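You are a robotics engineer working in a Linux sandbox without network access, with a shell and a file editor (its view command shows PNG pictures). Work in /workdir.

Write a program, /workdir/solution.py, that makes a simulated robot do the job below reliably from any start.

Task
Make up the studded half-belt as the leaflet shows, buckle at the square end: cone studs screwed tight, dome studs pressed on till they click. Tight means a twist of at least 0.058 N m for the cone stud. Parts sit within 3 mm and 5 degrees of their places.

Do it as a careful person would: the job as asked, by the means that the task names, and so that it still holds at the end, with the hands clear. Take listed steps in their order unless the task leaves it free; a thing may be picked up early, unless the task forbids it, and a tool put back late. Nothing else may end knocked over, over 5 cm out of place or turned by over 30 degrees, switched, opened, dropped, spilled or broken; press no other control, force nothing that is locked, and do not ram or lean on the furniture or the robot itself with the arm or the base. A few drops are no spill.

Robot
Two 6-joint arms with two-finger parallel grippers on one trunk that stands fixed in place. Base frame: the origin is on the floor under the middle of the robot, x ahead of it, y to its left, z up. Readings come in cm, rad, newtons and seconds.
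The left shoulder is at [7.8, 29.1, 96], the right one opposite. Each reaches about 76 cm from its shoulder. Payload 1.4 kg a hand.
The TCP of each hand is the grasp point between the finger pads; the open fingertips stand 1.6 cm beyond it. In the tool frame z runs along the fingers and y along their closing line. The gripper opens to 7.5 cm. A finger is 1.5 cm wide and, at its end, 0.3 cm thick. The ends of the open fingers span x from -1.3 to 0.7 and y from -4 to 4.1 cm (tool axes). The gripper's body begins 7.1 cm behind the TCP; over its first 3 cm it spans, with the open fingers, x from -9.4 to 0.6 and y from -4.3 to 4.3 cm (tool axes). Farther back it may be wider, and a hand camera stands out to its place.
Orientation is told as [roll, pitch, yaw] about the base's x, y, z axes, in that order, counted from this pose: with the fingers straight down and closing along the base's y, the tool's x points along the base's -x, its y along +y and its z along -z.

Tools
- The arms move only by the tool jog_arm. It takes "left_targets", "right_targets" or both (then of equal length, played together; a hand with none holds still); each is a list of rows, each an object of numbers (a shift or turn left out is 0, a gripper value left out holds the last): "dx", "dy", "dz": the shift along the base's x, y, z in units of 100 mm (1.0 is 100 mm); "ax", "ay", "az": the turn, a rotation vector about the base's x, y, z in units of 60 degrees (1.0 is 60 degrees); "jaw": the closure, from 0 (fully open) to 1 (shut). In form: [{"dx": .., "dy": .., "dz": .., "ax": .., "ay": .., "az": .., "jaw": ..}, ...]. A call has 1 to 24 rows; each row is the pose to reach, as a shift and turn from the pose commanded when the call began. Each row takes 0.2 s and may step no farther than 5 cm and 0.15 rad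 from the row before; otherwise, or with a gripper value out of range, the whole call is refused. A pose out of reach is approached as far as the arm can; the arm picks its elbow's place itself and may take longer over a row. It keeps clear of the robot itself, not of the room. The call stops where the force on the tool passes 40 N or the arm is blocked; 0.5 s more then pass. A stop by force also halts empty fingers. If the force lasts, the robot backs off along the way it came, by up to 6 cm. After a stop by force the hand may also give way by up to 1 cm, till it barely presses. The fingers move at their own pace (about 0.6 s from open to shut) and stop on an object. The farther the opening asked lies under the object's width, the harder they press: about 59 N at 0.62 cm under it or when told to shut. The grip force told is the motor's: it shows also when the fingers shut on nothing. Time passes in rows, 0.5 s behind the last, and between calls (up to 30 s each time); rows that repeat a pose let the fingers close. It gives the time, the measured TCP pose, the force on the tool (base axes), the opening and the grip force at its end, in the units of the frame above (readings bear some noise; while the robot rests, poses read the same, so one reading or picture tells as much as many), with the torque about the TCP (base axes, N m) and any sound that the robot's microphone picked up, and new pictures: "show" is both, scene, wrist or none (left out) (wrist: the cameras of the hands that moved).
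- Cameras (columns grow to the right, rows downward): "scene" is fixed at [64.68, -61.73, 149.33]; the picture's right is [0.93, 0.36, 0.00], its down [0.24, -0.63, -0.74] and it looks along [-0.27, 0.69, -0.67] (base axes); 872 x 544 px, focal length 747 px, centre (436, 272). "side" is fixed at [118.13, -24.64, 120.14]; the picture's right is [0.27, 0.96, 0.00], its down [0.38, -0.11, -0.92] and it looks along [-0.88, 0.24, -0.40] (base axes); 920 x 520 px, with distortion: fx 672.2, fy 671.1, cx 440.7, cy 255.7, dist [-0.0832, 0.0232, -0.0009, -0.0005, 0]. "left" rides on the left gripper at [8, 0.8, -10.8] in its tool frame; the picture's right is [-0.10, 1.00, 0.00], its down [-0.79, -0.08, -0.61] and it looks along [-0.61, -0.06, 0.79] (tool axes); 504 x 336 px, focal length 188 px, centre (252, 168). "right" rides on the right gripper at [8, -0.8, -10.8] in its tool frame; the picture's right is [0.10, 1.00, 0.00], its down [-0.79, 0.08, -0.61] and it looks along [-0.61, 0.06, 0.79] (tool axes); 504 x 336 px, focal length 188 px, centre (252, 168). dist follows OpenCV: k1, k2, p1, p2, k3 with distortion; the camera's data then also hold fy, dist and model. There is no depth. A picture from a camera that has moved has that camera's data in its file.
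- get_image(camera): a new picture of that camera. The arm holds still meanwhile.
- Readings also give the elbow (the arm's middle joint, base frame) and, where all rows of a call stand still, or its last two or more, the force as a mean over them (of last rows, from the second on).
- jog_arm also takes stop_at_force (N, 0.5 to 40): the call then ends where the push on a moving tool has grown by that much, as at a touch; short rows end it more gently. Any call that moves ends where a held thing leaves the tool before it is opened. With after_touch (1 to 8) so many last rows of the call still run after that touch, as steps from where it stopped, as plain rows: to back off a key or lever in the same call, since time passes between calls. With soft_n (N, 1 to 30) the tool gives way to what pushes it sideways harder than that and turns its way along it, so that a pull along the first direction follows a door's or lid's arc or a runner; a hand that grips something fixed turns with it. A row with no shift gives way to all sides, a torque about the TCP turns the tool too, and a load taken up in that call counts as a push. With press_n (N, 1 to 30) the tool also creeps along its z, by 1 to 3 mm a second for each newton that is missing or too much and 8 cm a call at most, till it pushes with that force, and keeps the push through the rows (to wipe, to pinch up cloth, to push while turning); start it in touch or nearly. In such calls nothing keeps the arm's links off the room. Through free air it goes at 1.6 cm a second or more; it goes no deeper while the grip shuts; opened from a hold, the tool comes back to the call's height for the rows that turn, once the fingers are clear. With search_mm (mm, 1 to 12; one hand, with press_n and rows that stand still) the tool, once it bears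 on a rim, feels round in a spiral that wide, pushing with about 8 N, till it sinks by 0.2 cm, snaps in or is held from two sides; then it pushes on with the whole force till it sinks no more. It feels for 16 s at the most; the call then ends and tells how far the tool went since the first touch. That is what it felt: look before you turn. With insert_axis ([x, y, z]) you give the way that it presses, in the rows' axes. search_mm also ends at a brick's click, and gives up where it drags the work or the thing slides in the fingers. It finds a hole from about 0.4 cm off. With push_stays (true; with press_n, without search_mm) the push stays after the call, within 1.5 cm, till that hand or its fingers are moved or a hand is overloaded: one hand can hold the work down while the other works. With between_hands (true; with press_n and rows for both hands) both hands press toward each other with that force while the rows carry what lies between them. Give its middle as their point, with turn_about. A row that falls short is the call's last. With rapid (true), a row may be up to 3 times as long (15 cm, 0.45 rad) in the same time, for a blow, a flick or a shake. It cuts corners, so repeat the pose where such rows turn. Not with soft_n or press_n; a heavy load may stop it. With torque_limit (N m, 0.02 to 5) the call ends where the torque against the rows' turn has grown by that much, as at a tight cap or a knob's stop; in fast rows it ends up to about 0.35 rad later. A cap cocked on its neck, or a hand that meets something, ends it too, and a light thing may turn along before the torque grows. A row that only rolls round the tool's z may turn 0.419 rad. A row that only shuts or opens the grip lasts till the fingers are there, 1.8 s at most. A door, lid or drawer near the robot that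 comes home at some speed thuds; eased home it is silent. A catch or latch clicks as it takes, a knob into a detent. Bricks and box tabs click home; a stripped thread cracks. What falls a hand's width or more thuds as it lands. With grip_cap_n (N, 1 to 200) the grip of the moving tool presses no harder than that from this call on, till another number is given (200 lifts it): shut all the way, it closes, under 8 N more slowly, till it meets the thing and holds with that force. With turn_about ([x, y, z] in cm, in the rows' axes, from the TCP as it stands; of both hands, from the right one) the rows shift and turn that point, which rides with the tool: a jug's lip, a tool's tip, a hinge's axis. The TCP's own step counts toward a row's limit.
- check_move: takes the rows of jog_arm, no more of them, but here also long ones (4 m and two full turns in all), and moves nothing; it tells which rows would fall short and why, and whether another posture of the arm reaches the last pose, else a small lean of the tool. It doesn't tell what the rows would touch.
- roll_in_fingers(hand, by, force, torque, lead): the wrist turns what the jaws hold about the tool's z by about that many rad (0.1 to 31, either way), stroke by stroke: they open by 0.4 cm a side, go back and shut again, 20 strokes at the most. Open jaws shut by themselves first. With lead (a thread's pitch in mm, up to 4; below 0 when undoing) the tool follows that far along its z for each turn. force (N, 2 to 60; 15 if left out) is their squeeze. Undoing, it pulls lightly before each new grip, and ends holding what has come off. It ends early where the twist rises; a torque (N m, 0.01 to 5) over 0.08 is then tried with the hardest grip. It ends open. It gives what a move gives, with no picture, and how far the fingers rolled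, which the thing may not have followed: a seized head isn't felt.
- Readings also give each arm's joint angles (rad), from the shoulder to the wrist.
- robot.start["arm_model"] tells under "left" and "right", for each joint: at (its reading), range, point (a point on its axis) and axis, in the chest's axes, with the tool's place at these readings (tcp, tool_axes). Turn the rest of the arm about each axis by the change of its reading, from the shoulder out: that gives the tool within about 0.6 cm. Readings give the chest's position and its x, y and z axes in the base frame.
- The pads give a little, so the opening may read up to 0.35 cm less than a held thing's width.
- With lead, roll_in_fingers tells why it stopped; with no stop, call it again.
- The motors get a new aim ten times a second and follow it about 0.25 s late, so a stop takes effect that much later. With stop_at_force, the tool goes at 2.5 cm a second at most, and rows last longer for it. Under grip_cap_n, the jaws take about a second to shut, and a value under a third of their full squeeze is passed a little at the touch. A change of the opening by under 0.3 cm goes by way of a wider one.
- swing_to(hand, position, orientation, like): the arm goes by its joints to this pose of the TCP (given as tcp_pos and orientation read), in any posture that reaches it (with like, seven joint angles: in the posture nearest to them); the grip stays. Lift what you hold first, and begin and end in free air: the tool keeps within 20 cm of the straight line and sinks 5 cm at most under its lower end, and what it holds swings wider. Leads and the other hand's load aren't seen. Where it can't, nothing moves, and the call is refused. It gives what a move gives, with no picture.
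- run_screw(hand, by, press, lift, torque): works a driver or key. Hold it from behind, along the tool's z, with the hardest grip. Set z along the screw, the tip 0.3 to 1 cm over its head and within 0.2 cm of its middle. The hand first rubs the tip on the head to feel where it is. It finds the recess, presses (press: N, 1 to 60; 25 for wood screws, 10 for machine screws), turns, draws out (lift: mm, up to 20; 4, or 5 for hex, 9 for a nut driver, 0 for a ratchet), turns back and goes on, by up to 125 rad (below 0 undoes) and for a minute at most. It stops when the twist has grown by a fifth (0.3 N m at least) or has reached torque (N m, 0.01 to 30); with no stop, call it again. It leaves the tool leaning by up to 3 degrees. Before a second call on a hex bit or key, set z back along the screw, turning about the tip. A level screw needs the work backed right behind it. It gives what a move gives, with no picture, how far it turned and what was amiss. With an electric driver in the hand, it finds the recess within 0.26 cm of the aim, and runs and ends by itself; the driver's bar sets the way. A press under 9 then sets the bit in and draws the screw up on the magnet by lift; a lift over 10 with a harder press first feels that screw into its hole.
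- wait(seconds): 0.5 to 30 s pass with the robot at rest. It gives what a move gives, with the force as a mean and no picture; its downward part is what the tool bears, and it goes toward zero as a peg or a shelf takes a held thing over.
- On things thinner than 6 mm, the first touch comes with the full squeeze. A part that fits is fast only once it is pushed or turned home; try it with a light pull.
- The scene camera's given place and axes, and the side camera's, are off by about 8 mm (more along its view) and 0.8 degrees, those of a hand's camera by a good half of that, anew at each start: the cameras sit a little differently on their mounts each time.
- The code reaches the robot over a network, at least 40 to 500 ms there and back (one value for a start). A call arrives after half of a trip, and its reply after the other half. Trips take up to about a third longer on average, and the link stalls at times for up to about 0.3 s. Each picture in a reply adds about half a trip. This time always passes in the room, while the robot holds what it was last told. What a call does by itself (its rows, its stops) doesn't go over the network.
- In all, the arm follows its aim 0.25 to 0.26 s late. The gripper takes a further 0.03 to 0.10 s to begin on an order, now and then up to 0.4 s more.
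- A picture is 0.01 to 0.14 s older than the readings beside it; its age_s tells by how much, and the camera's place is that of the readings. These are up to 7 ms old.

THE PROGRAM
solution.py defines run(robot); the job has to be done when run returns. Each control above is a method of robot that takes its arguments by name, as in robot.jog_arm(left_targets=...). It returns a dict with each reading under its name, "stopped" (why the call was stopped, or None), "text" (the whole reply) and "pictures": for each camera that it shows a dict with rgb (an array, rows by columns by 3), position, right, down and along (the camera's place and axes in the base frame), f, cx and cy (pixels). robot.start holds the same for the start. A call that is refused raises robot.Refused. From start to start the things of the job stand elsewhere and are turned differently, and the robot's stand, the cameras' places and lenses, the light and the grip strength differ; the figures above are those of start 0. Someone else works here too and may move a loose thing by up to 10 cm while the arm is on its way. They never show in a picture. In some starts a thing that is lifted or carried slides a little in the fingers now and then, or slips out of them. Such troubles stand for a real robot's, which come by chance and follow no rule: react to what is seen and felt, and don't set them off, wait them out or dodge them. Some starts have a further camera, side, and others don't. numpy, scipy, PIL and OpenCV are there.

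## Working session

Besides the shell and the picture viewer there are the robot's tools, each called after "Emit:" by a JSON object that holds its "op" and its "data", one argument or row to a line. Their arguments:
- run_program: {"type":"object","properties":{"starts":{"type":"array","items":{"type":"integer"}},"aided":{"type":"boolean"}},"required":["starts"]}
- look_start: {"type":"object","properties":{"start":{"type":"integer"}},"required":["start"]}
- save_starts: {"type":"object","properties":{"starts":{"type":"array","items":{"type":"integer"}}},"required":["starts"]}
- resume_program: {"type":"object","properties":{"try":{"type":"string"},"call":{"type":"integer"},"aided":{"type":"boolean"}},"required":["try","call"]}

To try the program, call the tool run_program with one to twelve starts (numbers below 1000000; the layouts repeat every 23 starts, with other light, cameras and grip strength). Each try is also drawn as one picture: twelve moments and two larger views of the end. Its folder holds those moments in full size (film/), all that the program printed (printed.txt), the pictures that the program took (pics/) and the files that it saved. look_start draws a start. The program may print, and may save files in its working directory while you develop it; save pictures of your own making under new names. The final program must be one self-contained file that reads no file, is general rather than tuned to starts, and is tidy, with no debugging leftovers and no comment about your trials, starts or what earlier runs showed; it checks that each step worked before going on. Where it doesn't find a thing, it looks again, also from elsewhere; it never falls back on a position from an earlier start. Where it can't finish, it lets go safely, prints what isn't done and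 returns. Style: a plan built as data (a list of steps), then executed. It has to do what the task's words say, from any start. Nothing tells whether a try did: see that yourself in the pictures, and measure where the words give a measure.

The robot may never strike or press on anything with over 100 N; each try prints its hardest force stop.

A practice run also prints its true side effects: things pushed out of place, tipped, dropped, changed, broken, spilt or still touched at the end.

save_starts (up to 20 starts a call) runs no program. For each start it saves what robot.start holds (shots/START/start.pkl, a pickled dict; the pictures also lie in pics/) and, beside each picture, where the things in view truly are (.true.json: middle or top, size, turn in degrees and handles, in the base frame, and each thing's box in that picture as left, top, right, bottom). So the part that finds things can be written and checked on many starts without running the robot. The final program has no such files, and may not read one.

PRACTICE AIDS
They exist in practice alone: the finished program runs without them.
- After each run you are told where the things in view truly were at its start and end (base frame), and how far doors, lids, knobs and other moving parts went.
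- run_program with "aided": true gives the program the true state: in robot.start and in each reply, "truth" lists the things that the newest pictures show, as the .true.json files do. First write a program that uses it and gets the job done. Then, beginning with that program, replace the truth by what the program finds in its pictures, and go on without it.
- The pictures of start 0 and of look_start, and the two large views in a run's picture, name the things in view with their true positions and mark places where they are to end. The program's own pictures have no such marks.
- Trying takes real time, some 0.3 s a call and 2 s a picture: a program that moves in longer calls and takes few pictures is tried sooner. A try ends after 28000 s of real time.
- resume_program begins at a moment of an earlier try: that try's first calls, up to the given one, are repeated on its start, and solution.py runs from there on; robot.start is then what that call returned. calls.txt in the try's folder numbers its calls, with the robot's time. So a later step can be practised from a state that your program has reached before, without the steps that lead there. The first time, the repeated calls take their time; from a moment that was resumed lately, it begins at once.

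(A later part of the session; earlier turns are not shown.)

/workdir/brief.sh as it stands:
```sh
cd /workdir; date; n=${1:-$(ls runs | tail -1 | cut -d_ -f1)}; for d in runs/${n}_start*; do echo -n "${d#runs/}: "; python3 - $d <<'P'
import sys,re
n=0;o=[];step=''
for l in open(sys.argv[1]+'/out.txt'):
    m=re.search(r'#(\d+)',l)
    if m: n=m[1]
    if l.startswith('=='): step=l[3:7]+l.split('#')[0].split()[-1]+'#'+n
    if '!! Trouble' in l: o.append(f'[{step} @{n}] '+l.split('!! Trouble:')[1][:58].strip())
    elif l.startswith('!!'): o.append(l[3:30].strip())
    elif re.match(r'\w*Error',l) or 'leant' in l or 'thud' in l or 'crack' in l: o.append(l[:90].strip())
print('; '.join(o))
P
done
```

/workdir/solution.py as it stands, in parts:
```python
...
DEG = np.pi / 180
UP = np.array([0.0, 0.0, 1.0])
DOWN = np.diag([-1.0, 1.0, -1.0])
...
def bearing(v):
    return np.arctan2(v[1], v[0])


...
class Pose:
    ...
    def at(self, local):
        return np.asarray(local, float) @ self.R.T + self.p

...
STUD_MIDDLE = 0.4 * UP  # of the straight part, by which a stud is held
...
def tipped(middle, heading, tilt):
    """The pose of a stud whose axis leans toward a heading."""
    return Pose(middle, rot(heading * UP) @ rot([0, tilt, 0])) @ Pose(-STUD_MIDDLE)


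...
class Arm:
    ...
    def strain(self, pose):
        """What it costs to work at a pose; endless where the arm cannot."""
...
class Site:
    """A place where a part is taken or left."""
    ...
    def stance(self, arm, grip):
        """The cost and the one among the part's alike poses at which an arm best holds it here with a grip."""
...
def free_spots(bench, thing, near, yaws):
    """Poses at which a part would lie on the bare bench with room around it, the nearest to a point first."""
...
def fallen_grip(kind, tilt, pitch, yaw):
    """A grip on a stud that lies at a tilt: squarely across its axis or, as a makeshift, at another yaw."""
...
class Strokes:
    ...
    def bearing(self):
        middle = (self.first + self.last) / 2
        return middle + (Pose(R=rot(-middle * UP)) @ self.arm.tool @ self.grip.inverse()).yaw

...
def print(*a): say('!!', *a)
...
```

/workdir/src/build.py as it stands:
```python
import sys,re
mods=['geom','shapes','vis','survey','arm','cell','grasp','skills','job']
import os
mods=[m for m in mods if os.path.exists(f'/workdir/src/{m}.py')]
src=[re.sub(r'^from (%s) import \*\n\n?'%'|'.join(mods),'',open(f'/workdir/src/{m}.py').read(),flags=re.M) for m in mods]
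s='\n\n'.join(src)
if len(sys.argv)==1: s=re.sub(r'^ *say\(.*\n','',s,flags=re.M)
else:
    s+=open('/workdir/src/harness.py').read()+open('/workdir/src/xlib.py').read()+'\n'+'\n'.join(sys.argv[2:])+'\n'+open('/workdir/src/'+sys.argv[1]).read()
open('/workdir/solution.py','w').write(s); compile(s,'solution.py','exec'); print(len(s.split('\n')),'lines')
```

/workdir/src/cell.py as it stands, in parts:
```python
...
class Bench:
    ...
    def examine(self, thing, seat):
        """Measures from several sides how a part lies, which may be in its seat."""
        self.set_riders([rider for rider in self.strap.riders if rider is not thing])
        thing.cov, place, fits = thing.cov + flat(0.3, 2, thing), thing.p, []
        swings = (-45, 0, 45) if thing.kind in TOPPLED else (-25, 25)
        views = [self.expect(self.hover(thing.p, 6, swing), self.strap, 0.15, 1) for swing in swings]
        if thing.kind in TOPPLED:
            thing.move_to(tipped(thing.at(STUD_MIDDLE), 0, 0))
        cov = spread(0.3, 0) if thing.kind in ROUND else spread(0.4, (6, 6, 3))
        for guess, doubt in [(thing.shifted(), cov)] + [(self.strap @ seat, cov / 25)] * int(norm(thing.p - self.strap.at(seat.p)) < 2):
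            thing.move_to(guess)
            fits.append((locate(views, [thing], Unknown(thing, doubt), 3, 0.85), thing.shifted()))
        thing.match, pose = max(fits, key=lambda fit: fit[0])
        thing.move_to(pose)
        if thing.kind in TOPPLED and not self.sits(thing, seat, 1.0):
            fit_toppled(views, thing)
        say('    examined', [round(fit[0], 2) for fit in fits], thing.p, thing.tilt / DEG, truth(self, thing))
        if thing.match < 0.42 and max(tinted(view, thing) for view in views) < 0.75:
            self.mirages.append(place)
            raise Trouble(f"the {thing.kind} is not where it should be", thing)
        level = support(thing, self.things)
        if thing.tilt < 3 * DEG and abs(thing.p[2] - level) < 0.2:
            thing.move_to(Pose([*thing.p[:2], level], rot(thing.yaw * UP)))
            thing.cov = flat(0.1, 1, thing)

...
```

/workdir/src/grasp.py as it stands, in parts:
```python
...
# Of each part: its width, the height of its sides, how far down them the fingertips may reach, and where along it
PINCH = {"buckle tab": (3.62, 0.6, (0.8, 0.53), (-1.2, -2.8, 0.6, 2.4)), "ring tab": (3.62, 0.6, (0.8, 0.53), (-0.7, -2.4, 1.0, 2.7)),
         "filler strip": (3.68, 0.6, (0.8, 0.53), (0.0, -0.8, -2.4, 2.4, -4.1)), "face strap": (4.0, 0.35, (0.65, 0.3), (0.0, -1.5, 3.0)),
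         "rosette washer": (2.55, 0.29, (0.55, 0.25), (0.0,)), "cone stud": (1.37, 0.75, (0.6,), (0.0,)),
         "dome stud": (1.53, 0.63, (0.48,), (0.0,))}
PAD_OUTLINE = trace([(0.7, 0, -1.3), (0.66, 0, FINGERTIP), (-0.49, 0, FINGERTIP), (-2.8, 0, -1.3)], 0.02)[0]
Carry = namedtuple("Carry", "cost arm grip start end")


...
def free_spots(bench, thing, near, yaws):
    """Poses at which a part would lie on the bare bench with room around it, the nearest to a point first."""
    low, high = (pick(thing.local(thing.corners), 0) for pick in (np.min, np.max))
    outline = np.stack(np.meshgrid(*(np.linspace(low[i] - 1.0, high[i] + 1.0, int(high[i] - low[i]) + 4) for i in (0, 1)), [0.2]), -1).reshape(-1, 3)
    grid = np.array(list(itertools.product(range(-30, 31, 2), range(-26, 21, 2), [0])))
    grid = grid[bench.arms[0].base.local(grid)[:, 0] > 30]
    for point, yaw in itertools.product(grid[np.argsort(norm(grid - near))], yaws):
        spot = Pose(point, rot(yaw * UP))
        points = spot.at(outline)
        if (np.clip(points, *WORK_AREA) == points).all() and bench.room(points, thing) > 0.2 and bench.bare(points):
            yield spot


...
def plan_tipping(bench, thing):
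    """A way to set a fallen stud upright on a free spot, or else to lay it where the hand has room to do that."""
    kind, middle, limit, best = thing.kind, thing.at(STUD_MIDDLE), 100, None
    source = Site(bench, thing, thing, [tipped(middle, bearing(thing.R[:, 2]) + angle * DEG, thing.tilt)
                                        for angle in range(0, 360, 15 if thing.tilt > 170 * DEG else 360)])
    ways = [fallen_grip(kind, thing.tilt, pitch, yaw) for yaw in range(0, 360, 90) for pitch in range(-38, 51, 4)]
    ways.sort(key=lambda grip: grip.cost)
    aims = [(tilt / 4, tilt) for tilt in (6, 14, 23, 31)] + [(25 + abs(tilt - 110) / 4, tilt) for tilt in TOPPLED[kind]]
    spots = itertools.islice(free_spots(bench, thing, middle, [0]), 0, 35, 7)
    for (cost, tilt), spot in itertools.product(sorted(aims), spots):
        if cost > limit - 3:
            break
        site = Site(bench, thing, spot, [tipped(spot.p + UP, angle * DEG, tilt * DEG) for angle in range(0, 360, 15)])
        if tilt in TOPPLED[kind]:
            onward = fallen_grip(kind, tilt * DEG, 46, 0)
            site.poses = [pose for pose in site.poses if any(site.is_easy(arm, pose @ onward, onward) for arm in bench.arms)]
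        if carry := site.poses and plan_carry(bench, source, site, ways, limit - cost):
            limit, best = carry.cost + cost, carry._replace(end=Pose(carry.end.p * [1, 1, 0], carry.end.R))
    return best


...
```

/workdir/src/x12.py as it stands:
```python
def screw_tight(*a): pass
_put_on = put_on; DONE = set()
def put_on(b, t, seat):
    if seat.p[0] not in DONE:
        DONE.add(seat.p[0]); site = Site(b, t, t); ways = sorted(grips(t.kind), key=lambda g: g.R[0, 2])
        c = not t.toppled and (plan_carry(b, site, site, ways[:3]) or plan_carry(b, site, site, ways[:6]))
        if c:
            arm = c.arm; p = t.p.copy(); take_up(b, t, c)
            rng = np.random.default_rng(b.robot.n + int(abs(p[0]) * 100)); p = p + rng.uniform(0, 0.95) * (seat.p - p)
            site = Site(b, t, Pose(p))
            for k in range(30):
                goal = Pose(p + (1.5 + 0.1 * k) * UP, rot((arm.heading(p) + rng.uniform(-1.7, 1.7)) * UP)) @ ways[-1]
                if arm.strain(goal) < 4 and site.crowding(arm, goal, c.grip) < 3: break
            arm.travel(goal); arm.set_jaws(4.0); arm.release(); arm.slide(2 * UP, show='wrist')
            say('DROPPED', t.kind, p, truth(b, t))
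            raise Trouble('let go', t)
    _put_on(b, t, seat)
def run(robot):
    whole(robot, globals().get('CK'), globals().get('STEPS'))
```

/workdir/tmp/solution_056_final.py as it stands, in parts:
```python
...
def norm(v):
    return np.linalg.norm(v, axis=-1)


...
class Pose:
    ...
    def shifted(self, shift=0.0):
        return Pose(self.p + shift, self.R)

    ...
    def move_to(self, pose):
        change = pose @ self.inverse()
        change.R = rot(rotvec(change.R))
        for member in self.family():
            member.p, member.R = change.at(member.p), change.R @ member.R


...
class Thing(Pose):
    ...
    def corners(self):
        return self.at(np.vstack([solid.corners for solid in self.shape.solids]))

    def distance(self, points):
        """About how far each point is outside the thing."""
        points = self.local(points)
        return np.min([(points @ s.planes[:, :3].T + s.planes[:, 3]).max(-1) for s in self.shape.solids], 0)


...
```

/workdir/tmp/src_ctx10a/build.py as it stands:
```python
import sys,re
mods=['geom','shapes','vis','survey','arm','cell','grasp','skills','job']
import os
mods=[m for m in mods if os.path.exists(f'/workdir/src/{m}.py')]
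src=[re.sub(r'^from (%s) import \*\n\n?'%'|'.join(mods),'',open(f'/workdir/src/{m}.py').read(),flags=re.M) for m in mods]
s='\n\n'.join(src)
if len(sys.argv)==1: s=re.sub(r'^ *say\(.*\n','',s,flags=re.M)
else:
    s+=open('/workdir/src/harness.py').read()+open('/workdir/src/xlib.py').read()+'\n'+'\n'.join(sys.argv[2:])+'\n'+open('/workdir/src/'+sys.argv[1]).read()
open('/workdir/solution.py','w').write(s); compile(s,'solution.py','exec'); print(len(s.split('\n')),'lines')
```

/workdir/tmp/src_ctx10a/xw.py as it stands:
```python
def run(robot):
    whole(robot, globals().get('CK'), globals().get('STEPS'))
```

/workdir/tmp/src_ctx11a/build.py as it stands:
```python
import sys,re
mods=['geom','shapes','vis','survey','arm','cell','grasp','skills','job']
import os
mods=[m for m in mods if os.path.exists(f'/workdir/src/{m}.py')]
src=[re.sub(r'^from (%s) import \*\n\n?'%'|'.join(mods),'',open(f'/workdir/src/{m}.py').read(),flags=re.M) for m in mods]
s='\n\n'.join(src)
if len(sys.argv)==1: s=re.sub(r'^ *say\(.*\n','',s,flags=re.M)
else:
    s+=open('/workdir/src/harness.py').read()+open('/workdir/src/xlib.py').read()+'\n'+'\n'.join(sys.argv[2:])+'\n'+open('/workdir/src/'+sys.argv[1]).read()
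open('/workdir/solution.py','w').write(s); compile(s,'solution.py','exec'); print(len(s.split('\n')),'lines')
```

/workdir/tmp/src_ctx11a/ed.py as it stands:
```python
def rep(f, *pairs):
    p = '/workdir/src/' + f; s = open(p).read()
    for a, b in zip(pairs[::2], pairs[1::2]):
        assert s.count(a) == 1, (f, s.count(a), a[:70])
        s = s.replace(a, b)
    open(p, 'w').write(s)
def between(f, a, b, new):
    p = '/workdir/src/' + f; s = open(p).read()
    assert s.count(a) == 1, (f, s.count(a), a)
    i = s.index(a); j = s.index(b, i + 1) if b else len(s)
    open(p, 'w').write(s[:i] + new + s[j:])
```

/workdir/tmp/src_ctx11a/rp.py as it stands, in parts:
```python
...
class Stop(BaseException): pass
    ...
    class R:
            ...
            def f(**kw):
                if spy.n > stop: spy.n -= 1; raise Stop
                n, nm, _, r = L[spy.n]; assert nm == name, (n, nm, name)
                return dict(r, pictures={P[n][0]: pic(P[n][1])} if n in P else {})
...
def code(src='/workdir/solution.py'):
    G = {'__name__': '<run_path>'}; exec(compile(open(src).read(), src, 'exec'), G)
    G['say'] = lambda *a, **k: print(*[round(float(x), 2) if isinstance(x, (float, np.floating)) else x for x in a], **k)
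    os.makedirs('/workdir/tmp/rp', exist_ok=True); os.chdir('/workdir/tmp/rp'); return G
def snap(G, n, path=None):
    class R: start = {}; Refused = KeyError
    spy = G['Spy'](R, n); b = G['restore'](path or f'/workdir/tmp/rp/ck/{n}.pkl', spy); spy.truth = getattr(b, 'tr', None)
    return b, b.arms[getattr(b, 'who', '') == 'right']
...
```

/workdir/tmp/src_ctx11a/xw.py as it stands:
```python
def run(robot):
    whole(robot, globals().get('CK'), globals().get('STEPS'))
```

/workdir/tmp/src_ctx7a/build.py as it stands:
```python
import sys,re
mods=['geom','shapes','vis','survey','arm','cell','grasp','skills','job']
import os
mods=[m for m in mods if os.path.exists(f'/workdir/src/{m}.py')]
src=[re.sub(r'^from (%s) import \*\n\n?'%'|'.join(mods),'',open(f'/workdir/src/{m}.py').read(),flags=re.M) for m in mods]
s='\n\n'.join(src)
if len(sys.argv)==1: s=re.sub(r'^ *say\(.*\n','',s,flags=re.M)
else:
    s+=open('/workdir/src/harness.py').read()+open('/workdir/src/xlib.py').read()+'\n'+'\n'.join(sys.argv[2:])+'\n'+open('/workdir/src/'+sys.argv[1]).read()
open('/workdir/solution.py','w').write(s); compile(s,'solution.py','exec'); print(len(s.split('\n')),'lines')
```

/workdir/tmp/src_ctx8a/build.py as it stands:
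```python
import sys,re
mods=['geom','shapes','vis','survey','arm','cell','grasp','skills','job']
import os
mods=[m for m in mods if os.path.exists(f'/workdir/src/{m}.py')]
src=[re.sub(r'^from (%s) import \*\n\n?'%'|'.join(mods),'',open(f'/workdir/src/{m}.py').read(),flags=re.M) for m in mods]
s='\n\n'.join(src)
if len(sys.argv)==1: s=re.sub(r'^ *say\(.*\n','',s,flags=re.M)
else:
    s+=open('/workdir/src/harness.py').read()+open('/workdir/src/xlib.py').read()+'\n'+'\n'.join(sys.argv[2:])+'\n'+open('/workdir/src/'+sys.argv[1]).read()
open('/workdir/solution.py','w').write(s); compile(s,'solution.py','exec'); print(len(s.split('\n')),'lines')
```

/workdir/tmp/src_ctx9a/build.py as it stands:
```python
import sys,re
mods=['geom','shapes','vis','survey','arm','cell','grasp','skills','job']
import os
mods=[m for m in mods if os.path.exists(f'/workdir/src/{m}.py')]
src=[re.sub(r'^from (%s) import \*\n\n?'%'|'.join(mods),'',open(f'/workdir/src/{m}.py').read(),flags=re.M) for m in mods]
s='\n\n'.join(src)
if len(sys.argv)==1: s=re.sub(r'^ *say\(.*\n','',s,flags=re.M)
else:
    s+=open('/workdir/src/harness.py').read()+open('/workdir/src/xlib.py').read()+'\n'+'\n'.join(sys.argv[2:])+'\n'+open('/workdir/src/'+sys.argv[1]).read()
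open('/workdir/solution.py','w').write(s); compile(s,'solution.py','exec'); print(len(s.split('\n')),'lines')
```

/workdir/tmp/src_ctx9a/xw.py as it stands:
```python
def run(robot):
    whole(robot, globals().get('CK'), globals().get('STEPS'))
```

```bash
cd /workdir; cp tmp/solution_056_final.py solution.py; sh brief.sh 061; for s in 317 318 319 320 321 322; do echo "--- $s"; grep -E "DROPPED|tipping|examined|take |Trouble" runs/061_start$s/out.txt | cut -c1-190 | grep -v "let go" | awk '/tipping|Trouble/ {print prev; print} {prev=$0}' | uniq | head -30; done
```

```text
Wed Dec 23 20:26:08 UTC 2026
061_start317: [cone7.0#11 @18] let go; [cone-7.0#52 @57] let go; [dome3.4#113 @121] let go; [dome3.4#129 @193] the dome stud could not be stood up; [dome3.4#195 @258] the dome stud could not be stood up; [dome3.4#260 @324] the dome stud could not be stood up; [dome0.0#381 @386] let go; [dome-3.4#416 @421] let go; [dome-3.4#427 @431] the dome stud could not be stood up; [dome-3.4#433 @437] the dome stud could not be stood up; [dome-3.4#439 @443] the dome stud could not be stood up; [dome-3.4#445 @449] the dome stud could not be stood up; [dome-3.4#451 @457] the dome stud could not be stood up; [dome-3.4#459 @463] the dome stud could not be stood up; Not done: dome stud
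061_start318: [cone7.0#10 @22] let go; [cone-7.0#111 @117] let go; [dome3.4#200 @205] let go; [dome0.0#261 @268] let go; [dome0.0#274 @280] no hand can take the dome stud to its place; [dome0.0#282 @288] no hand can take the dome stud to its place; [dome0.0#290 @296] no hand can take the dome stud to its place; [dome0.0#298 @306] no hand can take the dome stud to its place; [dome0.0#308 @316] no hand can take the dome stud to its place; [dome0.0#318 @324] no hand can take the dome stud to its place; Not done: dome stud, dome s
061_start319: [cone7.0#11 @19] let go; [cone-7.0#56 @61] let go; [cone-7.0#68 @126] the cone stud is not where it should be; [dome3.4#177 @190] let go; [dome3.4#198 @202] the dome stud could not be stood up; [dome3.4#204 @208] the dome stud could not be stood up; [dome3.4#210 @214] the dome stud could not be stood up; [dome3.4#216 @220] the dome stud could not be stood up; [dome3.4#222 @226] the dome stud could not be stood up; [dome3.4#228 @232] the dome stud could not be stood up; Not done: dome stud, dome s
061_start320: [cone7.0#10 @17] let go; [cone-7.0#85 @92] let go; [dome3.4#154 @161] let go; [dome3.4#167 @171] the dome stud is not where it should be; [dome0.0#194 @203] let go; The half-belt is made up.
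061_start321: [cone7.0#11 @18] let go; [cone7.0#24 @88] the cone stud could not be stood up; [cone7.0#90 @170] the cone stud could not be stood up; [cone7.0#172 @234] the cone stud could not be stood up; [cone7.0#236 @314] the cone stud could not be stood up; [cone7.0#316 @398] the cone stud could not be stood up; [cone7.0#400 @460] the cone stud could not be stood up; Not done: cone stud, cone s
061_start322: [cone7.0#11 @20] let go; [cone-7.0#81 @87] let go; [dome3.4#140 @146] let go; [dome0.0#175 @181] let go; [dome0.0#187 @221] stopped in row 1 (left hand): the force on the tool passe; [dome0.0#226 @306] the dome stud could not be stood up; [dome0.0#308 @334] the dome stud is not where it should be; [dome-3.4#359 @368] let go; [dome-3.4#374 @408] the dome stud has tipped in the fingers; The half-belt is made up.
--- 317
    examined [np.float64(0.68)] [ -9.07 -12.16   0.96] 113.21 [true-est [-0.04  0.04 -0.07] foot -0.7 tilt 115 yaw -141.0]
   tipping 113.21 31.0
    examined [np.float64(0.75)] [  2.2  -12.81   0.94] 108.96 [true-est [-0.1   0.04 -0.04] foot -0.5 tilt 112 yaw 90.0]
   tipping 108.96 108.0
    examined [np.float64(0.75)] [  1.73 -12.32   0.92] 106.38 [true-est [-0.09 -0.02 -0.05] foot -0.5 tilt 108 yaw 128.0]
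   tipping 106.38 108.0
    examined [np.float64(0.75)] [  1.92 -12.34   0.93] 108.32 [true-est [-0.1  -0.02 -0.04] foot -0.5 tilt 112 yaw 128.0]
   tipping 108.32 108.0
    examined [np.float64(0.77)] [  1.76 -12.41   0.94] 108.89 [true-est [-0.05  0.   -0.05] foot -0.5 tilt 112 yaw 124.0]
   tipping 108.89 108.0
    examined [np.float64(0.79)] [  1.75 -12.37   0.91] 106.42 [true-est [-0.14  0.05 -0.04] foot -0.5 tilt 108 yaw 126.0]
!! Trouble: the dome stud could not be stood up
    examined [np.float64(0.96)] [  1.76 -12.38   0.9 ] 106.1 [true-est [-0.13  0.04 -0.04] foot -0.5 tilt 108 yaw 126.0]
   tipping 106.1 108.0
    examined [np.float64(0.82)] [  1.88 -12.36   0.91] 108.32 [true-est [-0.09  0.02 -0.02] foot -0.5 tilt 112 yaw 126.0]
   tipping 108.32 108.0
    examined [np.float64(0.73)] [  1.85 -12.42   0.91] 108.72 [true-est [-0.11  0.   -0.02] foot -0.5 tilt 112 yaw 126.0]
   tipping 108.72 108.0
    examined [np.float64(0.75)] [  1.86 -12.3    0.91] 108.34 [true-est [-0.12  0.01 -0.02] foot -0.5 tilt 112 yaw 128.0]
   tipping 108.34 108.0
    examined [np.float64(0.82)] [  1.75 -12.29   0.91] 108.55 [true-est [-0.11 -0.   -0.01] foot -0.5 tilt 112 yaw 131.0]
!! Trouble: the dome stud could not be stood up
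    examined [np.float64(0.86)] [  1.76 -12.3    0.92] 107.78 [true-est [-0.11 -0.01 -0.04] foot -0.5 tilt 112 yaw 131.0]
   tipping 107.78 108.0
    examined [np.float64(0.75)] [  1.66 -12.35   0.92] 108.52 [true-est [-0.14  0.   -0.03] foot -0.5 tilt 112 yaw 130.0]
   tipping 108.52 108.0
    examined [np.float64(0.62)] [  1.88 -12.32   0.89] 108.4 [true-est [-0.11 -0.   -0.  ] foot -0.4 tilt 108 yaw 116.0]
   tipping 108.4 108.0
    examined [np.float64(0.8)] [  1.66 -12.38   0.9 ] 106.53 [true-est [-0.08  0.06 -0.03] foot -0.4 tilt 108 yaw 95.0]
   tipping 106.53 108.0
--- 318
    examined [np.float64(0.48)] [ 8.54 -2.48  1.03] 88.74 [true-est [-0.06 -0.1   0.04] foot 0.1 tilt 90 yaw 162.0]
   tipping 88.74 14.0
    examined [np.float64(0.49)] [ -5.04 -13.91   0.67] 89.35 [true-est [-0.08 -0.03  0.02] foot -0.3 tilt 90 yaw -134.0]
   tipping 89.35 6.0
    examined [np.float64(0.7)] [-11.1   -9.79   0.67] 89.61 [true-est [ 0.01 -0.04  0.02] foot -0.3 tilt 90 yaw -109.0]
   tipping 89.61 6.0
    examined [np.float64(0.6)] [ -6.8  -14.2    0.98] 114.92 [true-est [-0.05  0.02 -0.06] foot -0.7 tilt 115 yaw 162.0]
   tipping 114.92 31.0
    examined [np.float64(0.91)] [-8.68 -6.68  0.91] 104.99 [true-est [ 0.01  0.   -0.05] foot -0.4 tilt 108 yaw -141.0]
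   tipping 104.99 31.0
    examined [np.float64(0.53)] [ 0.44 -7.53  0.56] 0.0 [true-est [-0.19  0.31 -0.36] foot -0.3 tilt 90 yaw -42.0]
!! Trouble: no hand can take the dome stud to its place
    examined [np.float64(0.78)] [ 0.2  -7.4   0.43] 0.0 [true-est [ 0.04  0.19 -0.24] foot -0.3 tilt 90 yaw -42.0]
!! Trouble: no hand can take the dome stud to its place
    examined [np.float64(0.69)] [ 0.27 -7.33  0.34] 0.0 [true-est [-0.03  0.11 -0.14] foot -0.3 tilt 90 yaw -42.0]
!! Trouble: no hand can take the dome stud to its place
    examined [np.float64(0.77)] [ 0.28 -7.32  0.3 ] 0.0 [true-est [-0.04  0.1  -0.1 ] foot -0.3 tilt 90 yaw -42.0]
!! Trouble: no hand can take the dome stud to its place
    examined [np.float64(0.63)] [ 0.24 -7.38  0.36] 0.0 [true-est [ 0.    0.16 -0.16] foot -0.3 tilt 90 yaw -42.0]
!! Trouble: no hand can take the dome stud to its place
    examined [np.float64(0.62)] [ 0.35 -7.36  0.27] 0.0 [true-est [-0.11  0.14 -0.08] foot -0.3 tilt 90 yaw -42.0]
!! Trouble: no hand can take the dome stud to its place
--- 319
    examined [np.float64(0.65)] [-12.43  -7.93   0.66] 89.94 [true-est [-0.1   0.01  0.03] foot -0.3 tilt 90 yaw 149.0]
   tipping 89.94 6.0
    examined [np.float64(0.25), np.float64(0.17)] [-6.72  0.27  1.63] 0.0 [true-est [-2.38 -0.29 -1.33] foot 0.1 tilt 115 yaw 175.0]
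!! Trouble: the cone stud is not where it should be
    examined [np.float64(0.53)] [-8.12 -0.12  1.76] 113.9 [true-est [-0.06  0.08 -0.05] foot 0.1 tilt 115 yaw 175.0]
   tipping 113.9 31.0
    examined [np.float64(0.8)] [ 5.92 -7.53  1.13] 147.93 [true-est [-0.04  0.06  0.08] foot -0.4 tilt 148 yaw -79.0]
!! Trouble: the dome stud could not be stood up
    examined [np.float64(0.45)] [ 5.94 -7.53  1.13] 147.8 [true-est [-0.07  0.08  0.08] foot -0.4 tilt 148 yaw -79.0]
!! Trouble: the dome stud could not be stood up
    examined [np.float64(0.7)] [ 5.94 -7.53  1.14] 147.87 [true-est [-0.06  0.07  0.07] foot -0.4 tilt 148 yaw -79.0]
!! Trouble: the dome stud could not be stood up
    examined [np.float64(0.57)] [ 5.93 -7.55  1.16] 147.58 [true-est [-0.06  0.09  0.05] foot -0.4 tilt 148 yaw -79.0]
!! Trouble: the dome stud could not be stood up
    examined [np.float64(0.7)] [ 5.94 -7.52  1.14] 148.34 [true-est [-0.06  0.06  0.07] foot -0.4 tilt 148 yaw -79.0]
!! Trouble: the dome stud could not be stood up
    examined [np.float64(0.67)] [ 5.93 -7.56  1.16] 147.91 [true-est [-0.05  0.08  0.05] foot -0.4 tilt 148 yaw -79.0]
!! Trouble: the dome stud could not be stood up
--- 320
    examined [np.float64(0.61)] [ 7.95 -9.05  0.97] 114.81 [true-est [-0.02 -0.05 -0.05] foot -0.7 tilt 115 yaw 144.0]
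   tipping 114.81 31.0
    examined [np.float64(0.56)] [-10.73  -8.72   0.96] 114.84 [true-est [-0.02  0.02 -0.04] foot -0.7 tilt 115 yaw -103.0]
   tipping 114.84 31.0
    examined [np.float64(0.0)] [ 6.93 -7.41  0.  ] 0.0 [true-est [-0.84 -8.68 -0.  ] foot 0.0 tilt 0 yaw 29.0]
!! Trouble: the dome stud is not where it should be
    examined [np.float64(0.78)] [ 7.09 -7.46  1.14] 146.03 [true-est [-0.09  0.01  0.06] foot -0.4 tilt 148 yaw 5.0]
   tipping 146.03 108.0
    examined [np.float64(0.54)] [  3.64 -11.72   0.91] 109.33 [true-est [-0.07 -0.01 -0.01] foot -0.5 tilt 112 yaw 174.0]
   tipping 109.33 23.0
--- 321
    examined [np.float64(0.44)] [ 5.05 -7.21  0.67] 88.89 [true-est [-0.11  0.03  0.01] foot -0.3 tilt 90 yaw -51.0]
   tipping 88.89 115.0
    examined [np.float64(0.44)] [  9.97 -10.23   0.94] 114.91 [true-est [-0.08  0.05 -0.02] foot -0.7 tilt 115 yaw -107.0]
   tipping 114.91 115.0
    examined [np.float64(0.43)] [  9.94 -10.31   0.95] 114.45 [true-est [-0.12  0.11 -0.04] foot -0.7 tilt 115 yaw -92.0]
   tipping 114.45 115.0
    examined [np.float64(0.42)] [  9.97 -10.39   0.95] 114.46 [true-est [-0.06  0.12 -0.03] foot -0.7 tilt 115 yaw -91.0]
   tipping 114.46 115.0
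    examined [np.float64(0.41)] [  9.99 -10.33   0.95] 114.18 [true-est [-0.07  0.06 -0.04] foot -0.7 tilt 115 yaw -92.0]
!! Trouble: the cone stud could not be stood up
    examined [np.float64(0.55)] [  9.96 -10.31   0.94] 115.22 [true-est [-0.06  0.05 -0.02] foot -0.7 tilt 115 yaw -92.0]
   tipping 115.22 115.0
    examined [np.float64(0.41)] [  9.95 -10.26   0.92] 114.08 [true-est [-0.14  0.01 -0.01] foot -0.7 tilt 115 yaw -107.0]
   tipping 114.08 115.0
    examined [np.float64(0.36)] [  9.92 -10.27   0.92] 113.63 [true-est [-0.11  0.02 -0.02] foot -0.7 tilt 115 yaw -107.0]
   tipping 113.63 115.0
    examined [np.float64(0.29)] [  9.9  -10.32   0.94] 114.34 [true-est [-0.11  0.09 -0.02] foot -0.7 tilt 115 yaw -107.0]
   tipping 114.34 115.0
    examined [np.float64(0.29)] [  9.85 -10.32   0.92] 113.72 [true-est [-0.17  0.07 -0.02] foot -0.7 tilt 115 yaw -105.0]
!! Trouble: the cone stud could not be stood up
    examined [np.float64(0.58)] [  9.82 -10.32   0.94] 114.39 [true-est [-0.13  0.07 -0.02] foot -0.7 tilt 115 yaw -105.0]
   tipping 114.39 115.0
    examined [np.float64(0.51)] [  9.87 -10.19   0.94] 114.66 [true-est [-0.06  0.09 -0.02] foot -0.7 tilt 115 yaw -107.0]
   tipping 114.66 115.0
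    examined [np.float64(0.44)] [  9.92 -10.27   0.95] 114.94 [true-est [-0.12  0.03 -0.03] foot -0.7 tilt 115 yaw -106.0]
   tipping 114.94 115.0
    examined [np.float64(0.49)] [  9.95 -10.3    0.95] 115.03 [true-est [-0.13  0.06 -0.03] foot -0.7 tilt 115 yaw -106.0]
   tipping 115.03 115.0
    examined [np.float64(0.54)] [  9.92 -10.25   0.95] 115.05 [true-est [-0.17  0.08 -0.03] foot -0.7 tilt 115 yaw -107.0]
!! Trouble: the cone stud could not be stood up
--- 322
    examined [np.float64(0.5)] [ 7.74 -8.05  0.95] 113.22 [true-est [ 0.03 -0.06 -0.05] foot -0.7 tilt 115 yaw 45.0]
   tipping 113.22 31.0
    examined [np.float64(0.7)] [ -6.76 -10.77   0.93] 113.07 [true-est [ 0.01 -0.04 -0.04] foot -0.7 tilt 115 yaw 47.0]
   tipping 113.07 31.0
    examined [np.float64(0.84)] [-2.39 -5.69  1.21] 179.57 [true-est [-0.02 -0.05 -0.01] foot 0.0 tilt 180 yaw 45.0]
   tipping 179.57 108.0
    examined [np.float64(0.71)] [-8.12 -8.41  0.9 ] 106.08 [true-est [ 0.06 -0.03 -0.03] foot -0.4 tilt 108 yaw -94.0]
   tipping 106.08 31.0
  take Grip left cost 9.9 pitch -72 roll -0 at [-0.19  0.    0.34] from [-8.12 -8.41  0.9 ] to [-18.15  -7.85   0.  ] spare 0.2 4.7
!! Trouble: stopped in row 1 (left hand): the force on the tool passed its limit at 50 N (the readings are from after the stop); the commanded pose is now the measured one
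    examined [np.float64(0.69)] [ -1.28 -10.09   0.71] 86.84 [true-est [ 0.07 -0.03  0.05] foot -0.2 tilt 90 yaw -114.0]
   tipping 86.84 108.0
    examined [np.float64(0.69)] [ -8.38 -13.97   0.9 ] 105.74 [true-est [-0.06 -0.01 -0.04] foot -0.4 tilt 108 yaw 176.0]
   tipping 105.74 23.0
    examined [np.float64(0.93)] [ -3.49 -15.64   1.15] 179.14 [true-est [0.09 0.   0.06] foot 0.0 tilt 180 yaw -24.0]
   tipping 179.14 108.0
    examined [np.float64(0.46)] [ -3.56 -15.9    0.91] 106.87 [true-est [ 0.02  0.02 -0.03] foot -0.4 tilt 108 yaw -142.0]
   tipping 106.87 23.0
    examined [np.float64(0.93)] [-11.54 -12.87   1.16] 179.54 [true-est [ 0.   -0.01  0.04] foot 0.0 tilt 180 yaw 124.0]
!! Trouble: the dome stud could not be stood up
    examined [np.float64(0.87)] [-11.53 -12.85   1.19] 179.11 [true-est [ 0.01 -0.03  0.01] foot 0.0 tilt 180 yaw 124.0]
   tipping 179.11 108.0
    examined [np.float64(0.0)] [-12.09 -11.9   -0.52] 0.0 [true-est [-6.3   4.18  0.52] foot 0.0 tilt 0 yaw -129.0]
!! Trouble: the dome stud is not where it should be
  take Grip left cost 0.0 pitch 10 roll 0 at [0.   0.   0.63] from [-11.81  -5.63   0.38] to [-3.47 -0.45  2.88] spare 10.1 6.4
!! Trouble: the dome stud has tipped in the fingers
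    examined [np.float64(0.92)] [-12.14  -5.79   1.17] 179.17 [true-est [ 0.05 -0.02  0.03] foot 0.0 tilt 180 yaw -11.0]
   tipping 179.17 108.0
    examined [np.float64(0.57)] [-11.83  -8.38   0.94] 107.84 [true-est [ 0.05  0.   -0.06] foot -0.5 tilt 112 yaw -177.0]
   tipping 107.84 23.0
```

```bash
cd /workdir/src; export OPENBLAS_NUM_THREADS=1; cat > t24.py <<'E'
from rp import *
import time,sys,itertools
G=code('/workdir/runs/061_start317/solution.py'); globals().update({k:G[k] for k in 'Thing Pose plan_tipping tipped DEG bearing norm UP Rotation DOWN Site fallen_grip free_spots STUD_MIDDLE'.split()})
for a,ck in (('061_start317',195),('061_start321',90)):
    b,_=snap(G,ck,f'/workdir/runs/{a}/ck/{ck}.pkl')
    for arm in b.arms: arm.awkward=[]
    t=[t for t in b.things if t.toppled][0]
    print(a,t.p,t.tilt/DEG,bearing(t.R[:,2])/DEG,[arm.root for arm in b.arms])
    src=Site(b,t,t,[tipped(t.at(STUD_MIDDLE),bearing(t.R[:,2]),t.tilt)])
    for yaw in (0,180):
        print(yaw,[[round(float(src.stance(arm,fallen_grip(t.kind,t.tilt,p,yaw))[0]),1) for p in (-38,-34,-30,38,42,46,50)] for arm in b.arms])
    g=fallen_grip(t.kind,t.tilt,46,0)
    for spot in itertools.islice(free_spots(b,t,t.p,[0]),0,70,7):
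        t0=time.time()
        site=Site(b,t,spot,[tipped(spot.p+UP,a*DEG,31*DEG) for a in range(0,360,15)])
        print(spot.p,[round(float(site.stance(arm,g)[0]),1) for arm in b.arms],[round(min(arm.strain(p@g) for p in site.poses),1) for arm in b.arms],round(time.time()-t0,1))
E
python t24.py
```

```text
061_start317 [  1.76 -12.37   0.91] 106.41588144656414 58.29337997355338 [array([-60.47, -10.81,  21.16]), array([-17.79, -52.98,  21.16])]
0 [[inf, inf, inf, inf, inf, inf, inf], [inf, inf, inf, 0.0, 0.0, 0.0, 0.0]]
180 [[inf, inf, inf, inf, inf, inf, inf], [inf, inf, inf, inf, inf, inf, inf]]
[  2. -12.   0.] [inf, inf] [inf, inf] 0.2
[  4. -16.   0.] [inf, inf] [inf, inf] 0.2
[  8. -16.   0.] [inf, inf] [inf, inf] 0.2
[ -8. -10.   0.] [inf, inf] [inf, inf] 0.2
[-10.  -8.   0.] [inf, inf] [inf, inf] 0.2
[ 18. -16.   0.] [inf, inf] [inf, inf] 0.2
[-6.  8.  0.] [inf, inf] [inf, inf] 0.2
[ 4. 12.  0.] [inf, inf] [inf, inf] 0.2
[-16.   8.   0.] [inf, inf] [inf, inf] 0.2
[-24.   0.   0.] [inf, inf] [inf, inf] 0.2
061_start321 [  9.95 -10.31   0.95] 114.18247646771938 90.91162570433484 [array([-45.54, -21.98,  20.38]), array([ -3.28, -64.57,  20.38])]
0 [[inf, inf, inf, inf, inf, inf, inf], [inf, inf, inf, 0.0, 0.0, 0.0, 0.0]]
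180 [[inf, inf, inf, inf, inf, inf, inf], [inf, inf, inf, inf, inf, inf, inf]]
[ 10. -10.   0.] [inf, inf] [inf, inf] 0.4
[ 10. -14.   0.] [inf, inf] [inf, inf] 0.4
[  8. -16.   0.] [inf, inf] [inf, inf] 0.3
[ 20. -10.   0.] [inf, inf] [inf, inf] 0.2
[ -8. -14.   0.] [inf, inf] [inf, inf] 0.3
[ 8. 12.  0.] [inf, inf] [inf, inf] 0.3
[-24.   0.   0.] [inf, inf] [inf, inf] 0.3
[-26.   0.   0.] [inf, inf] [inf, inf] 0.3
[-28.  -2.   0.] [inf, inf] [inf, inf] 0.2
[-28.   4.   0.] [inf, inf] [inf, inf] 0.2
```

```bash
cd /workdir/src; export OPENBLAS_NUM_THREADS=1; python - <<'E'
from ed import *
rep('grasp.py', "onward = fallen_grip(kind, tilt * DEG, 46, 0)", "onward = fallen_grip(kind, tilt * DEG, 46, 180)")
E
python build.py x12.py "STEPS=[7,8,10,11,12]"; cp ../solution.py ../tmp/dev_build.py; cp ../tmp/solution_056_final.py ../solution.py
cat > t23.py <<'E'
from rp import *
import time,sys
G=code('/workdir/tmp/dev_build.py'); globals().update({k:G[k] for k in 'Thing Pose plan_tipping tipped DEG bearing norm UP Rotation DOWN'.split()})
def pr(R): y,r,p=Rotation.from_matrix(R@DOWN).as_euler('ZXY')/DEG; return f'y{y:.0f}/p{-p:.0f}/r{r:.0f}'
for a in sys.argv[1:]:
    d=f'/workdir/runs/{a}'; seen=[]
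    for ck in sorted(int(f[:-4]) for f in os.listdir(d+'/ck')):
        b,_=snap(G,ck,f'{d}/ck/{ck}.pkl')
        for t in b.things:
            if t.toppled and all(norm(t.p-p)>1 for p in seen):
                seen.append(t.p)
                for k in range(3):
                    t0=time.time(); c=plan_tipping(b,t)
                    print(a if not k else '    then',ck,t.kind,round(t.tilt/DEG),t.p,round(bearing(t.R[:,2])/DEG),[(o.kind,round(float(o.distance(t.corners).min()),2)) for o in b.things if o is not t and o.distance(t.corners).min()<1],c and (round(c.cost),c.arm.name,c.end.p,round(c.end.tilt/DEG),pr((c.start@c.grip).R),pr((c.end@c.grip).R)),f'{time.time()-t0:.0f}s',flush=True)
                    if not c or c.end.tilt<45*DEG: break
                    t.move_to(c.end); t.move_to(t.shifted(-t.corners[:,2].min()*UP))
E
(timeout 560 python t23.py 060_start311 060_start312 061_start317 061_start319 > ../tmp/a.txt 2>&1 &) ; timeout 560 python t23.py 061_start321 061_start322 060_start314 > ../tmp/b.txt 2>&1; sleep 5; cat ../tmp/a.txt ../tmp/b.txt
```

```text
2099 lines
060_start311 73 cone stud 116 [-6.43 -8.62  1.  ] -102 [('washer rest', 0.74)] (25, 'right', array([-7.74, -7.74,  0.  ]), 115, 'y168/p14/r0', 'y135/p14/r1') 51s
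    then 73 cone stud 115 [-7.74 -7.74  0.97] -135 [] (3, 'left', array([-7.9 , -8.18,  0.  ]), 31, 'y45/p46/r0', 'y-60/p-38/r0') 55s
060_start312 46 cone stud 115 [12.17 -7.32  0.94] 61 [('mat', 0.67)] (1, 'right', array([  4.26, -14.26,   0.  ]), 115, 'y61/p22/r0', 'y135/p22/r0') 9s
    then 46 cone stud 115 [  4.26 -14.26   0.97] 135 [] (3, 'left', array([-8.05, -8.2 ,  0.  ]), 31, 'y-45/p46/r0', 'y-105/p-38/r-0') 36s
061_start317 195 dome stud 106 [  1.76 -12.37   0.91] 58 [] (0, 'right', array([  2.33, -12.19,   0.  ]), 108, 'y58/p10/r0', 'y150/p8/r0') 51s
    then 195 dome stud 108 [  2.33 -12.19   0.94] 150 [] (3, 'left', array([ -8.05, -10.2 ,   0.  ]), 31, 'y-30/p46/r0', 'y-105/p-31/r-0') 39s
061_start317 433 dome stud 90 [ 0.76 -6.35  0.74] -128 [('mat', 0.88), ('washer rest', 0.06)] None 3s
061_start319 204 dome stud 148 [ 5.91 -7.55  1.13] 19 [('rosette washer', 0.83), ('washer rest', 0.44)] None 4s
061_start321 90 cone stud 114 [  9.95 -10.31   0.95] 91 [] (1, 'right', array([  4.31, -12.18,   0.  ]), 115, 'y91/p22/r0', 'y150/p21/r0') 19s
    then 90 cone stud 115 [  4.31 -12.18   0.97] 150 [] (4, 'left', array([  7.95, -12.2 ,   0.  ]), 31, 'y-30/p46/r0', 'y-105/p-38/r-0') 42s
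061_start322 308 dome stud 180 [-11.52 -12.85   1.16] 43 [] (1, 'right', array([-11.63, -12.1 ,   0.  ]), 108, 'y103/p30/r0', 'y-15/p-42/r0') 149s
    then 308 dome stud 108 [-11.63 -12.1    0.94] 165 [('buckle tab', 0.97)] (3, 'left', array([ -5.96, -12.15,   0.  ]), 23, 'y-15/p46/r0', 'y-75/p-39/r0') 21s
060_start314 186 dome stud 178 [  7.78 -10.22   1.22] 68 [('washer rest', 0.28)] (2, 'right', array([  5.63, -13.9 ,   0.  ]), 108, 'y143/p34/r-0', 'y165/p-36/r0') 86s
    then 186 dome stud 108 [  5.63 -13.9    0.94] -15 [] (5, 'right', array([ -0.16, -12.  ,   0.  ]), 23, 'y165/p46/r0', 'y180/p-39/r0') 31s
```

```bash
cd /workdir/src; python build.py xw.py "CK=('061_start321',90)" "STEPS=[7]"
```

```text
2083 lines
```

Emit:
{"op": "resume_program", "data": {
  "try": "061_start321",
  "call": 90,
  "aided": true
}}

```text
start 321: the program ran to its end; ended at 746 s after 120 calls; force stops 0; side effects: none; picture: runs/062_start321/film.png
truly, at the start (base frame, cm): buckle tab middle [30.9, 19.6, 75.5], turned -36.0 degrees; ring tab middle [55.8, -9.3, 75.5], turned 100.0 degrees; filler strip middle [72.0, 9.2, 75.5], turned -40.0 degrees; face strap middle [55.2, 24.7, 75.4], turned -47.0 degrees; rosette washer middle [43.3, 9.3, 75.3], turned -43.0 degrees; rosette washer middle [47.4, 5.5, 75.3], turned -43.0 degrees; cone stud middle [30.8, 9.8, 75.0], turned -27.0 degrees; cone stud middle [33.0, 6.7, 75.0], turned -117.0 degrees; cone stud middle [48.8, -3.7, 75.0], turned -179.0 degrees; cone stud middle [42.0, -0.5, 75.0], turned 140.0 degrees; dome stud middle [35.7, 11.9, 74.6], turned -12.0 degrees; dome stud middle [39.7, 14.2, 74.6], turned -35.0 degrees; dome stud middle [40.7, 3.4, 74.6], turned 57.0 degrees; strap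 rest middle [31.0, 19.5, 74.6], turned -36.0 degrees; brown box lid flap middle [21.8, 41.2, 74.1], turned to 0.0 degrees (shut 90.0, open 0.0); strap rest middle [55.2, 24.7, 74.6], turned -47.0 degrees
truly, at the end (base frame, cm): buckle tab middle [30.9, 19.6, 75.5], turned -36.0 degrees; ring tab middle [55.8, -9.3, 75.5], turned 100.0 degrees; filler strip middle [72.0, 9.2, 75.5], turned -40.0 degrees; face strap middle [55.2, 24.7, 75.4], turned -47.0 degrees; rosette washer middle [43.3, 9.3, 75.3], turned -43.0 degrees; rosette washer middle [47.4, 5.5, 75.3], turned -43.0 degrees; cone stud middle [30.8, 9.8, 75.0], turned -27.0 degrees; cone stud middle [33.0, 6.7, 75.0], turned -117.0 degrees; cone stud middle [57.8, 7.5, 76.8], turned 45.0 degrees; cone stud middle [42.0, -0.5, 75.0], turned 140.0 degrees; dome stud middle [35.7, 11.9, 74.6], turned -12.0 degrees; dome stud middle [39.7, 14.2, 74.6], turned -35.0 degrees; dome stud middle [40.7, 3.4, 74.6], turned 57.0 degrees; brown box lid flap middle [21.8, 41.2, 74.1], turned to 0.0 degrees (shut 90.0, open 0.0); brown box lid middle [15.9, 47.1, 74.1], turned to 0.0 degrees (shut 90.0, open 0.0); brown box left lid wing middle [23.3, 54.2, 74.1], turned to 0.0 degrees (shut 90.0, open 0.0)
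truly, parts that move: brown box lid flap turns from 90 (shut) to 0 (open) degrees: 0 at the start, 0 to 0 on the way, 0 at the end; brown box lid turns from 90 (shut) to 0 (open) degrees: 0 at the start, 0 to 0 on the way, 0 at the end; brown box left lid wing turns from 90 (shut) to 0 (open) degrees: 0 at the start, 0 to 0 on the way, 0 at the end
```

```bash
cd /workdir/src; python build.py; cd ..; cp -r src tmp/src_ctx12a; cp solution.py tmp/solution_063_candidate.py; awk 'length>135 {print FILENAME": "FNR": "length}' solution.py; grep -nE "say\(|truth|open\(|pickle|/workdir|start [0-9]|trial|earlier" solution.py; python -m pyflakes solution.py 2>&1 | head; python - <<'E'
import re,ast,collections
s=open('/workdir/solution.py').read(); t=ast.parse(s)
w=collections.Counter(re.findall(r'\w+',s))
for n in ast.walk(t):
    if isinstance(n,(ast.FunctionDef,ast.ClassDef)) and w[n.name]<2: print('unused',n.name)
    if isinstance(n,ast.Name) and isinstance(n.ctx,ast.Store) and w[n.id]<2: print('unused var',n.id,n.lineno)
    if isinstance(n,ast.Attribute) and isinstance(n.ctx,ast.Store) and w[n.attr]<2: print('unused attr',n.attr,n.lineno)
E
sed -n 1,40p solution.py; grep -n "#" solution.py | cut -c1-170
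```

```text
1954 lines
solution.py: 1348: 136
solution.py: 1393: 138
solution.py: 1498: 149
python3.13: No module named pyflakes
unused __matmul__
unused __sub__
import contextlib
import functools
import itertools
import re
from collections import namedtuple

import cv2
import numpy as np
from scipy.spatial import ConvexHull
from scipy.spatial.transform import Rotation

# ---------------------------------------------------------------- poses

DEG = np.pi / 180
UP = np.array([0.0, 0.0, 1.0])
DOWN = np.diag([-1.0, 1.0, -1.0])


def rot(vector):
    return Rotation.from_rotvec(np.asarray(vector, float)).as_matrix()


def rotvec(R):
    return Rotation.from_matrix(R).as_rotvec()


def norm(v):
    return np.linalg.norm(v, axis=-1)


def bearing(v):
    return np.arctan2(v[1], v[0])


def tool_axes(yaw, pitch=0.0, roll=0.0):
    """Axes of a hand whose wrist leans toward its camera by pitch and whose closing line slopes by roll."""
    return Rotation.from_euler("ZXY", [yaw, roll, -pitch]).as_matrix() @ DOWN


class Pose:
12:# ---------------------------------------------------------------- poses
88:# ---------------------------------------------------------------- arm geometry
92:TRUNK_EDGE = np.array([16.0, 84.5])  # x and z
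149:# ---------------------------------------------------------------- what the things look like (cm)
157:STUD_MIDDLE = 0.4 * UP  # of the straight part, by which a stud is held
160:LEAFLET = Pose([0, 17, 0], rot([60 * DEG, 0, 0]))  # the leaflets lean back behind this pose's xy plane
162:# Colours as log(red / green), log(green / blue) and 0.4 log(green), counted from the mat's grey
282:TOPPLED = {"cone stud": (90, 115), "dome stud": (90, 108, 148, 180)}  # tilts (degrees) at which a fallen stud can lie
350:# ---------------------------------------------------------------- measuring poses in pictures
352:FINE_STAGES = (3.0, 1.0), (2.0, 0.5), (1.5, 0.35)  # how far an edge is sought, and how near it should lie (pixels)
640:# ---------------------------------------------------------------- finding things
858:# ---------------------------------------------------------------- an arm
862:JOINT_STRIDES = np.array([0.14, 0.07, 0.11, 0.12, 0.25, 0.3])  # rad per row; in faster rows the tool dips
863:JOINT_STIFFNESS = np.repeat([40000.0, 5000.0], 3)  # N cm / rad
864:# What is learned about an arm: joint offsets, sag per N m and flex, the root's pose, and a remainder near the last look
912:        self.reserve, self.awkward = 0.36, []  # cm of reach left unused; postures in which there was trouble
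1004:                if (spare := self.solve(self.tool)[1]) < 0.9:  # near full stretch, the joints' friction reads as a great force
1152:# ---------------------------------------------------------------- the bench and what is on it
1162:        self.strap.cov, self.mirages = flat(0.3, 1, self.strap), []  # places where a close look showed nothing
1265:        hand.narrow(2.5)  # what the picture tells only weakly, the readings tell better
1389:# ---------------------------------------------------------------- choosing a hand and a grip
1391:# Of each part: its width, the height of its sides, how far down them the fingertips may reach, and where along it
1585:# ---------------------------------------------------------------- handling the parts
1587:LIGHT_GRIP, CARRY_GRIP, FULL_GRIP, HOLD_DOWN = 12, 25, 200, 8  # N
1588:TIGHT_TWIST, PROOF_TWIST, WRIST_FRICTION = 0.11, 0.08, 0.1  # N m; the task asks for 0.058 at least
1723:        if thing.kind in ROUND and ahead >= press:  # it stood on the post, which tells how far from the camera it is
1874:# ---------------------------------------------------------------- the job
```

```bash
cd /workdir/src; python - <<'E'
from ed import *
rep('cell.py', """        for guess, doubt in [(thing.shifted(), cov)] + [(self.strap @ seat, cov / 25)] * int(norm(thing.p - self.strap.at(seat.p)) < 2):
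""", """        near_seat = norm(thing.p - self.strap.at(seat.p)) < 2
        for guess, doubt in [(thing.shifted(), cov)] + [(self.strap @ seat, cov / 25)] * int(near_seat):
""")
rep('grasp.py', """PINCH = {"buckle tab": (3.62, 0.6, (0.8, 0.53), (-1.2, -2.8, 0.6, 2.4)), "ring tab": (3.62, 0.6, (0.8, 0.53), (-0.7, -2.4, 1.0, 2.7)),
         "filler strip": (3.68, 0.6, (0.8, 0.53), (0.0, -0.8, -2.4, 2.4, -4.1)), "face strap": (4.0, 0.35, (0.65, 0.3), (0.0, -1.5, 3.0)),
         "rosette washer": (2.55, 0.29, (0.55, 0.25), (0.0,)), "cone stud": (1.37, 0.75, (0.6,), (0.0,)),
""", """PINCH = {"buckle tab": (3.62, 0.6, (0.8, 0.53), (-1.2, -2.8, 0.6, 2.4)),
         "ring tab": (3.62, 0.6, (0.8, 0.53), (-0.7, -2.4, 1.0, 2.7)),
         "filler strip": (3.68, 0.6, (0.8, 0.53), (0.0, -0.8, -2.4, 2.4, -4.1)),
         "face strap": (4.0, 0.35, (0.65, 0.3), (0.0, -1.5, 3.0)),
         "rosette washer": (2.55, 0.29, (0.55, 0.25), (0.0,)),
         "cone stud": (1.37, 0.75, (0.6,), (0.0,)),
""", """    outline = np.stack(np.meshgrid(*(np.linspace(low[i] - 1.0, high[i] + 1.0, int(high[i] - low[i]) + 4) for i in (0, 1)), [0.2]), -1).reshape(-1, 3)
""", """    spans = [np.linspace(low[i] - 1.0, high[i] + 1.0, int(high[i] - low[i]) + 4) for i in (0, 1)]
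    outline = np.array(list(itertools.product(*spans, [0.2])))
""")
E
python build.py; cd ..; head -c 600 src/geom.py; awk 'length>130 {print FNR": "length}' solution.py; rm -rf tmp/src_ctx12a; cp -r src tmp/src_ctx12a; cp solution.py tmp/solution_063_candidate.py
```

```text
1959 lines
import contextlib
import functools
import itertools
import re
from collections import namedtuple

import cv2
import numpy as np
from scipy.spatial import ConvexHull
from scipy.spatial.transform import Rotation

# ---------------------------------------------------------------- poses

DEG = np.pi / 180
UP = np.array([0.0, 0.0, 1.0])
DOWN = np.diag([-1.0, 1.0, -1.0])


def rot(vector):
    return Rotation.from_rotvec(np.asarray(vector, float)).as_matrix()


def rotvec(R):
    return Rotation.from_matrix(R).as_rotvec()


def norm(v):
    return np.linalg.norm(v, axis=-1)


def bearing(v):
    ret878: 131
915: 132
1536: 133
```

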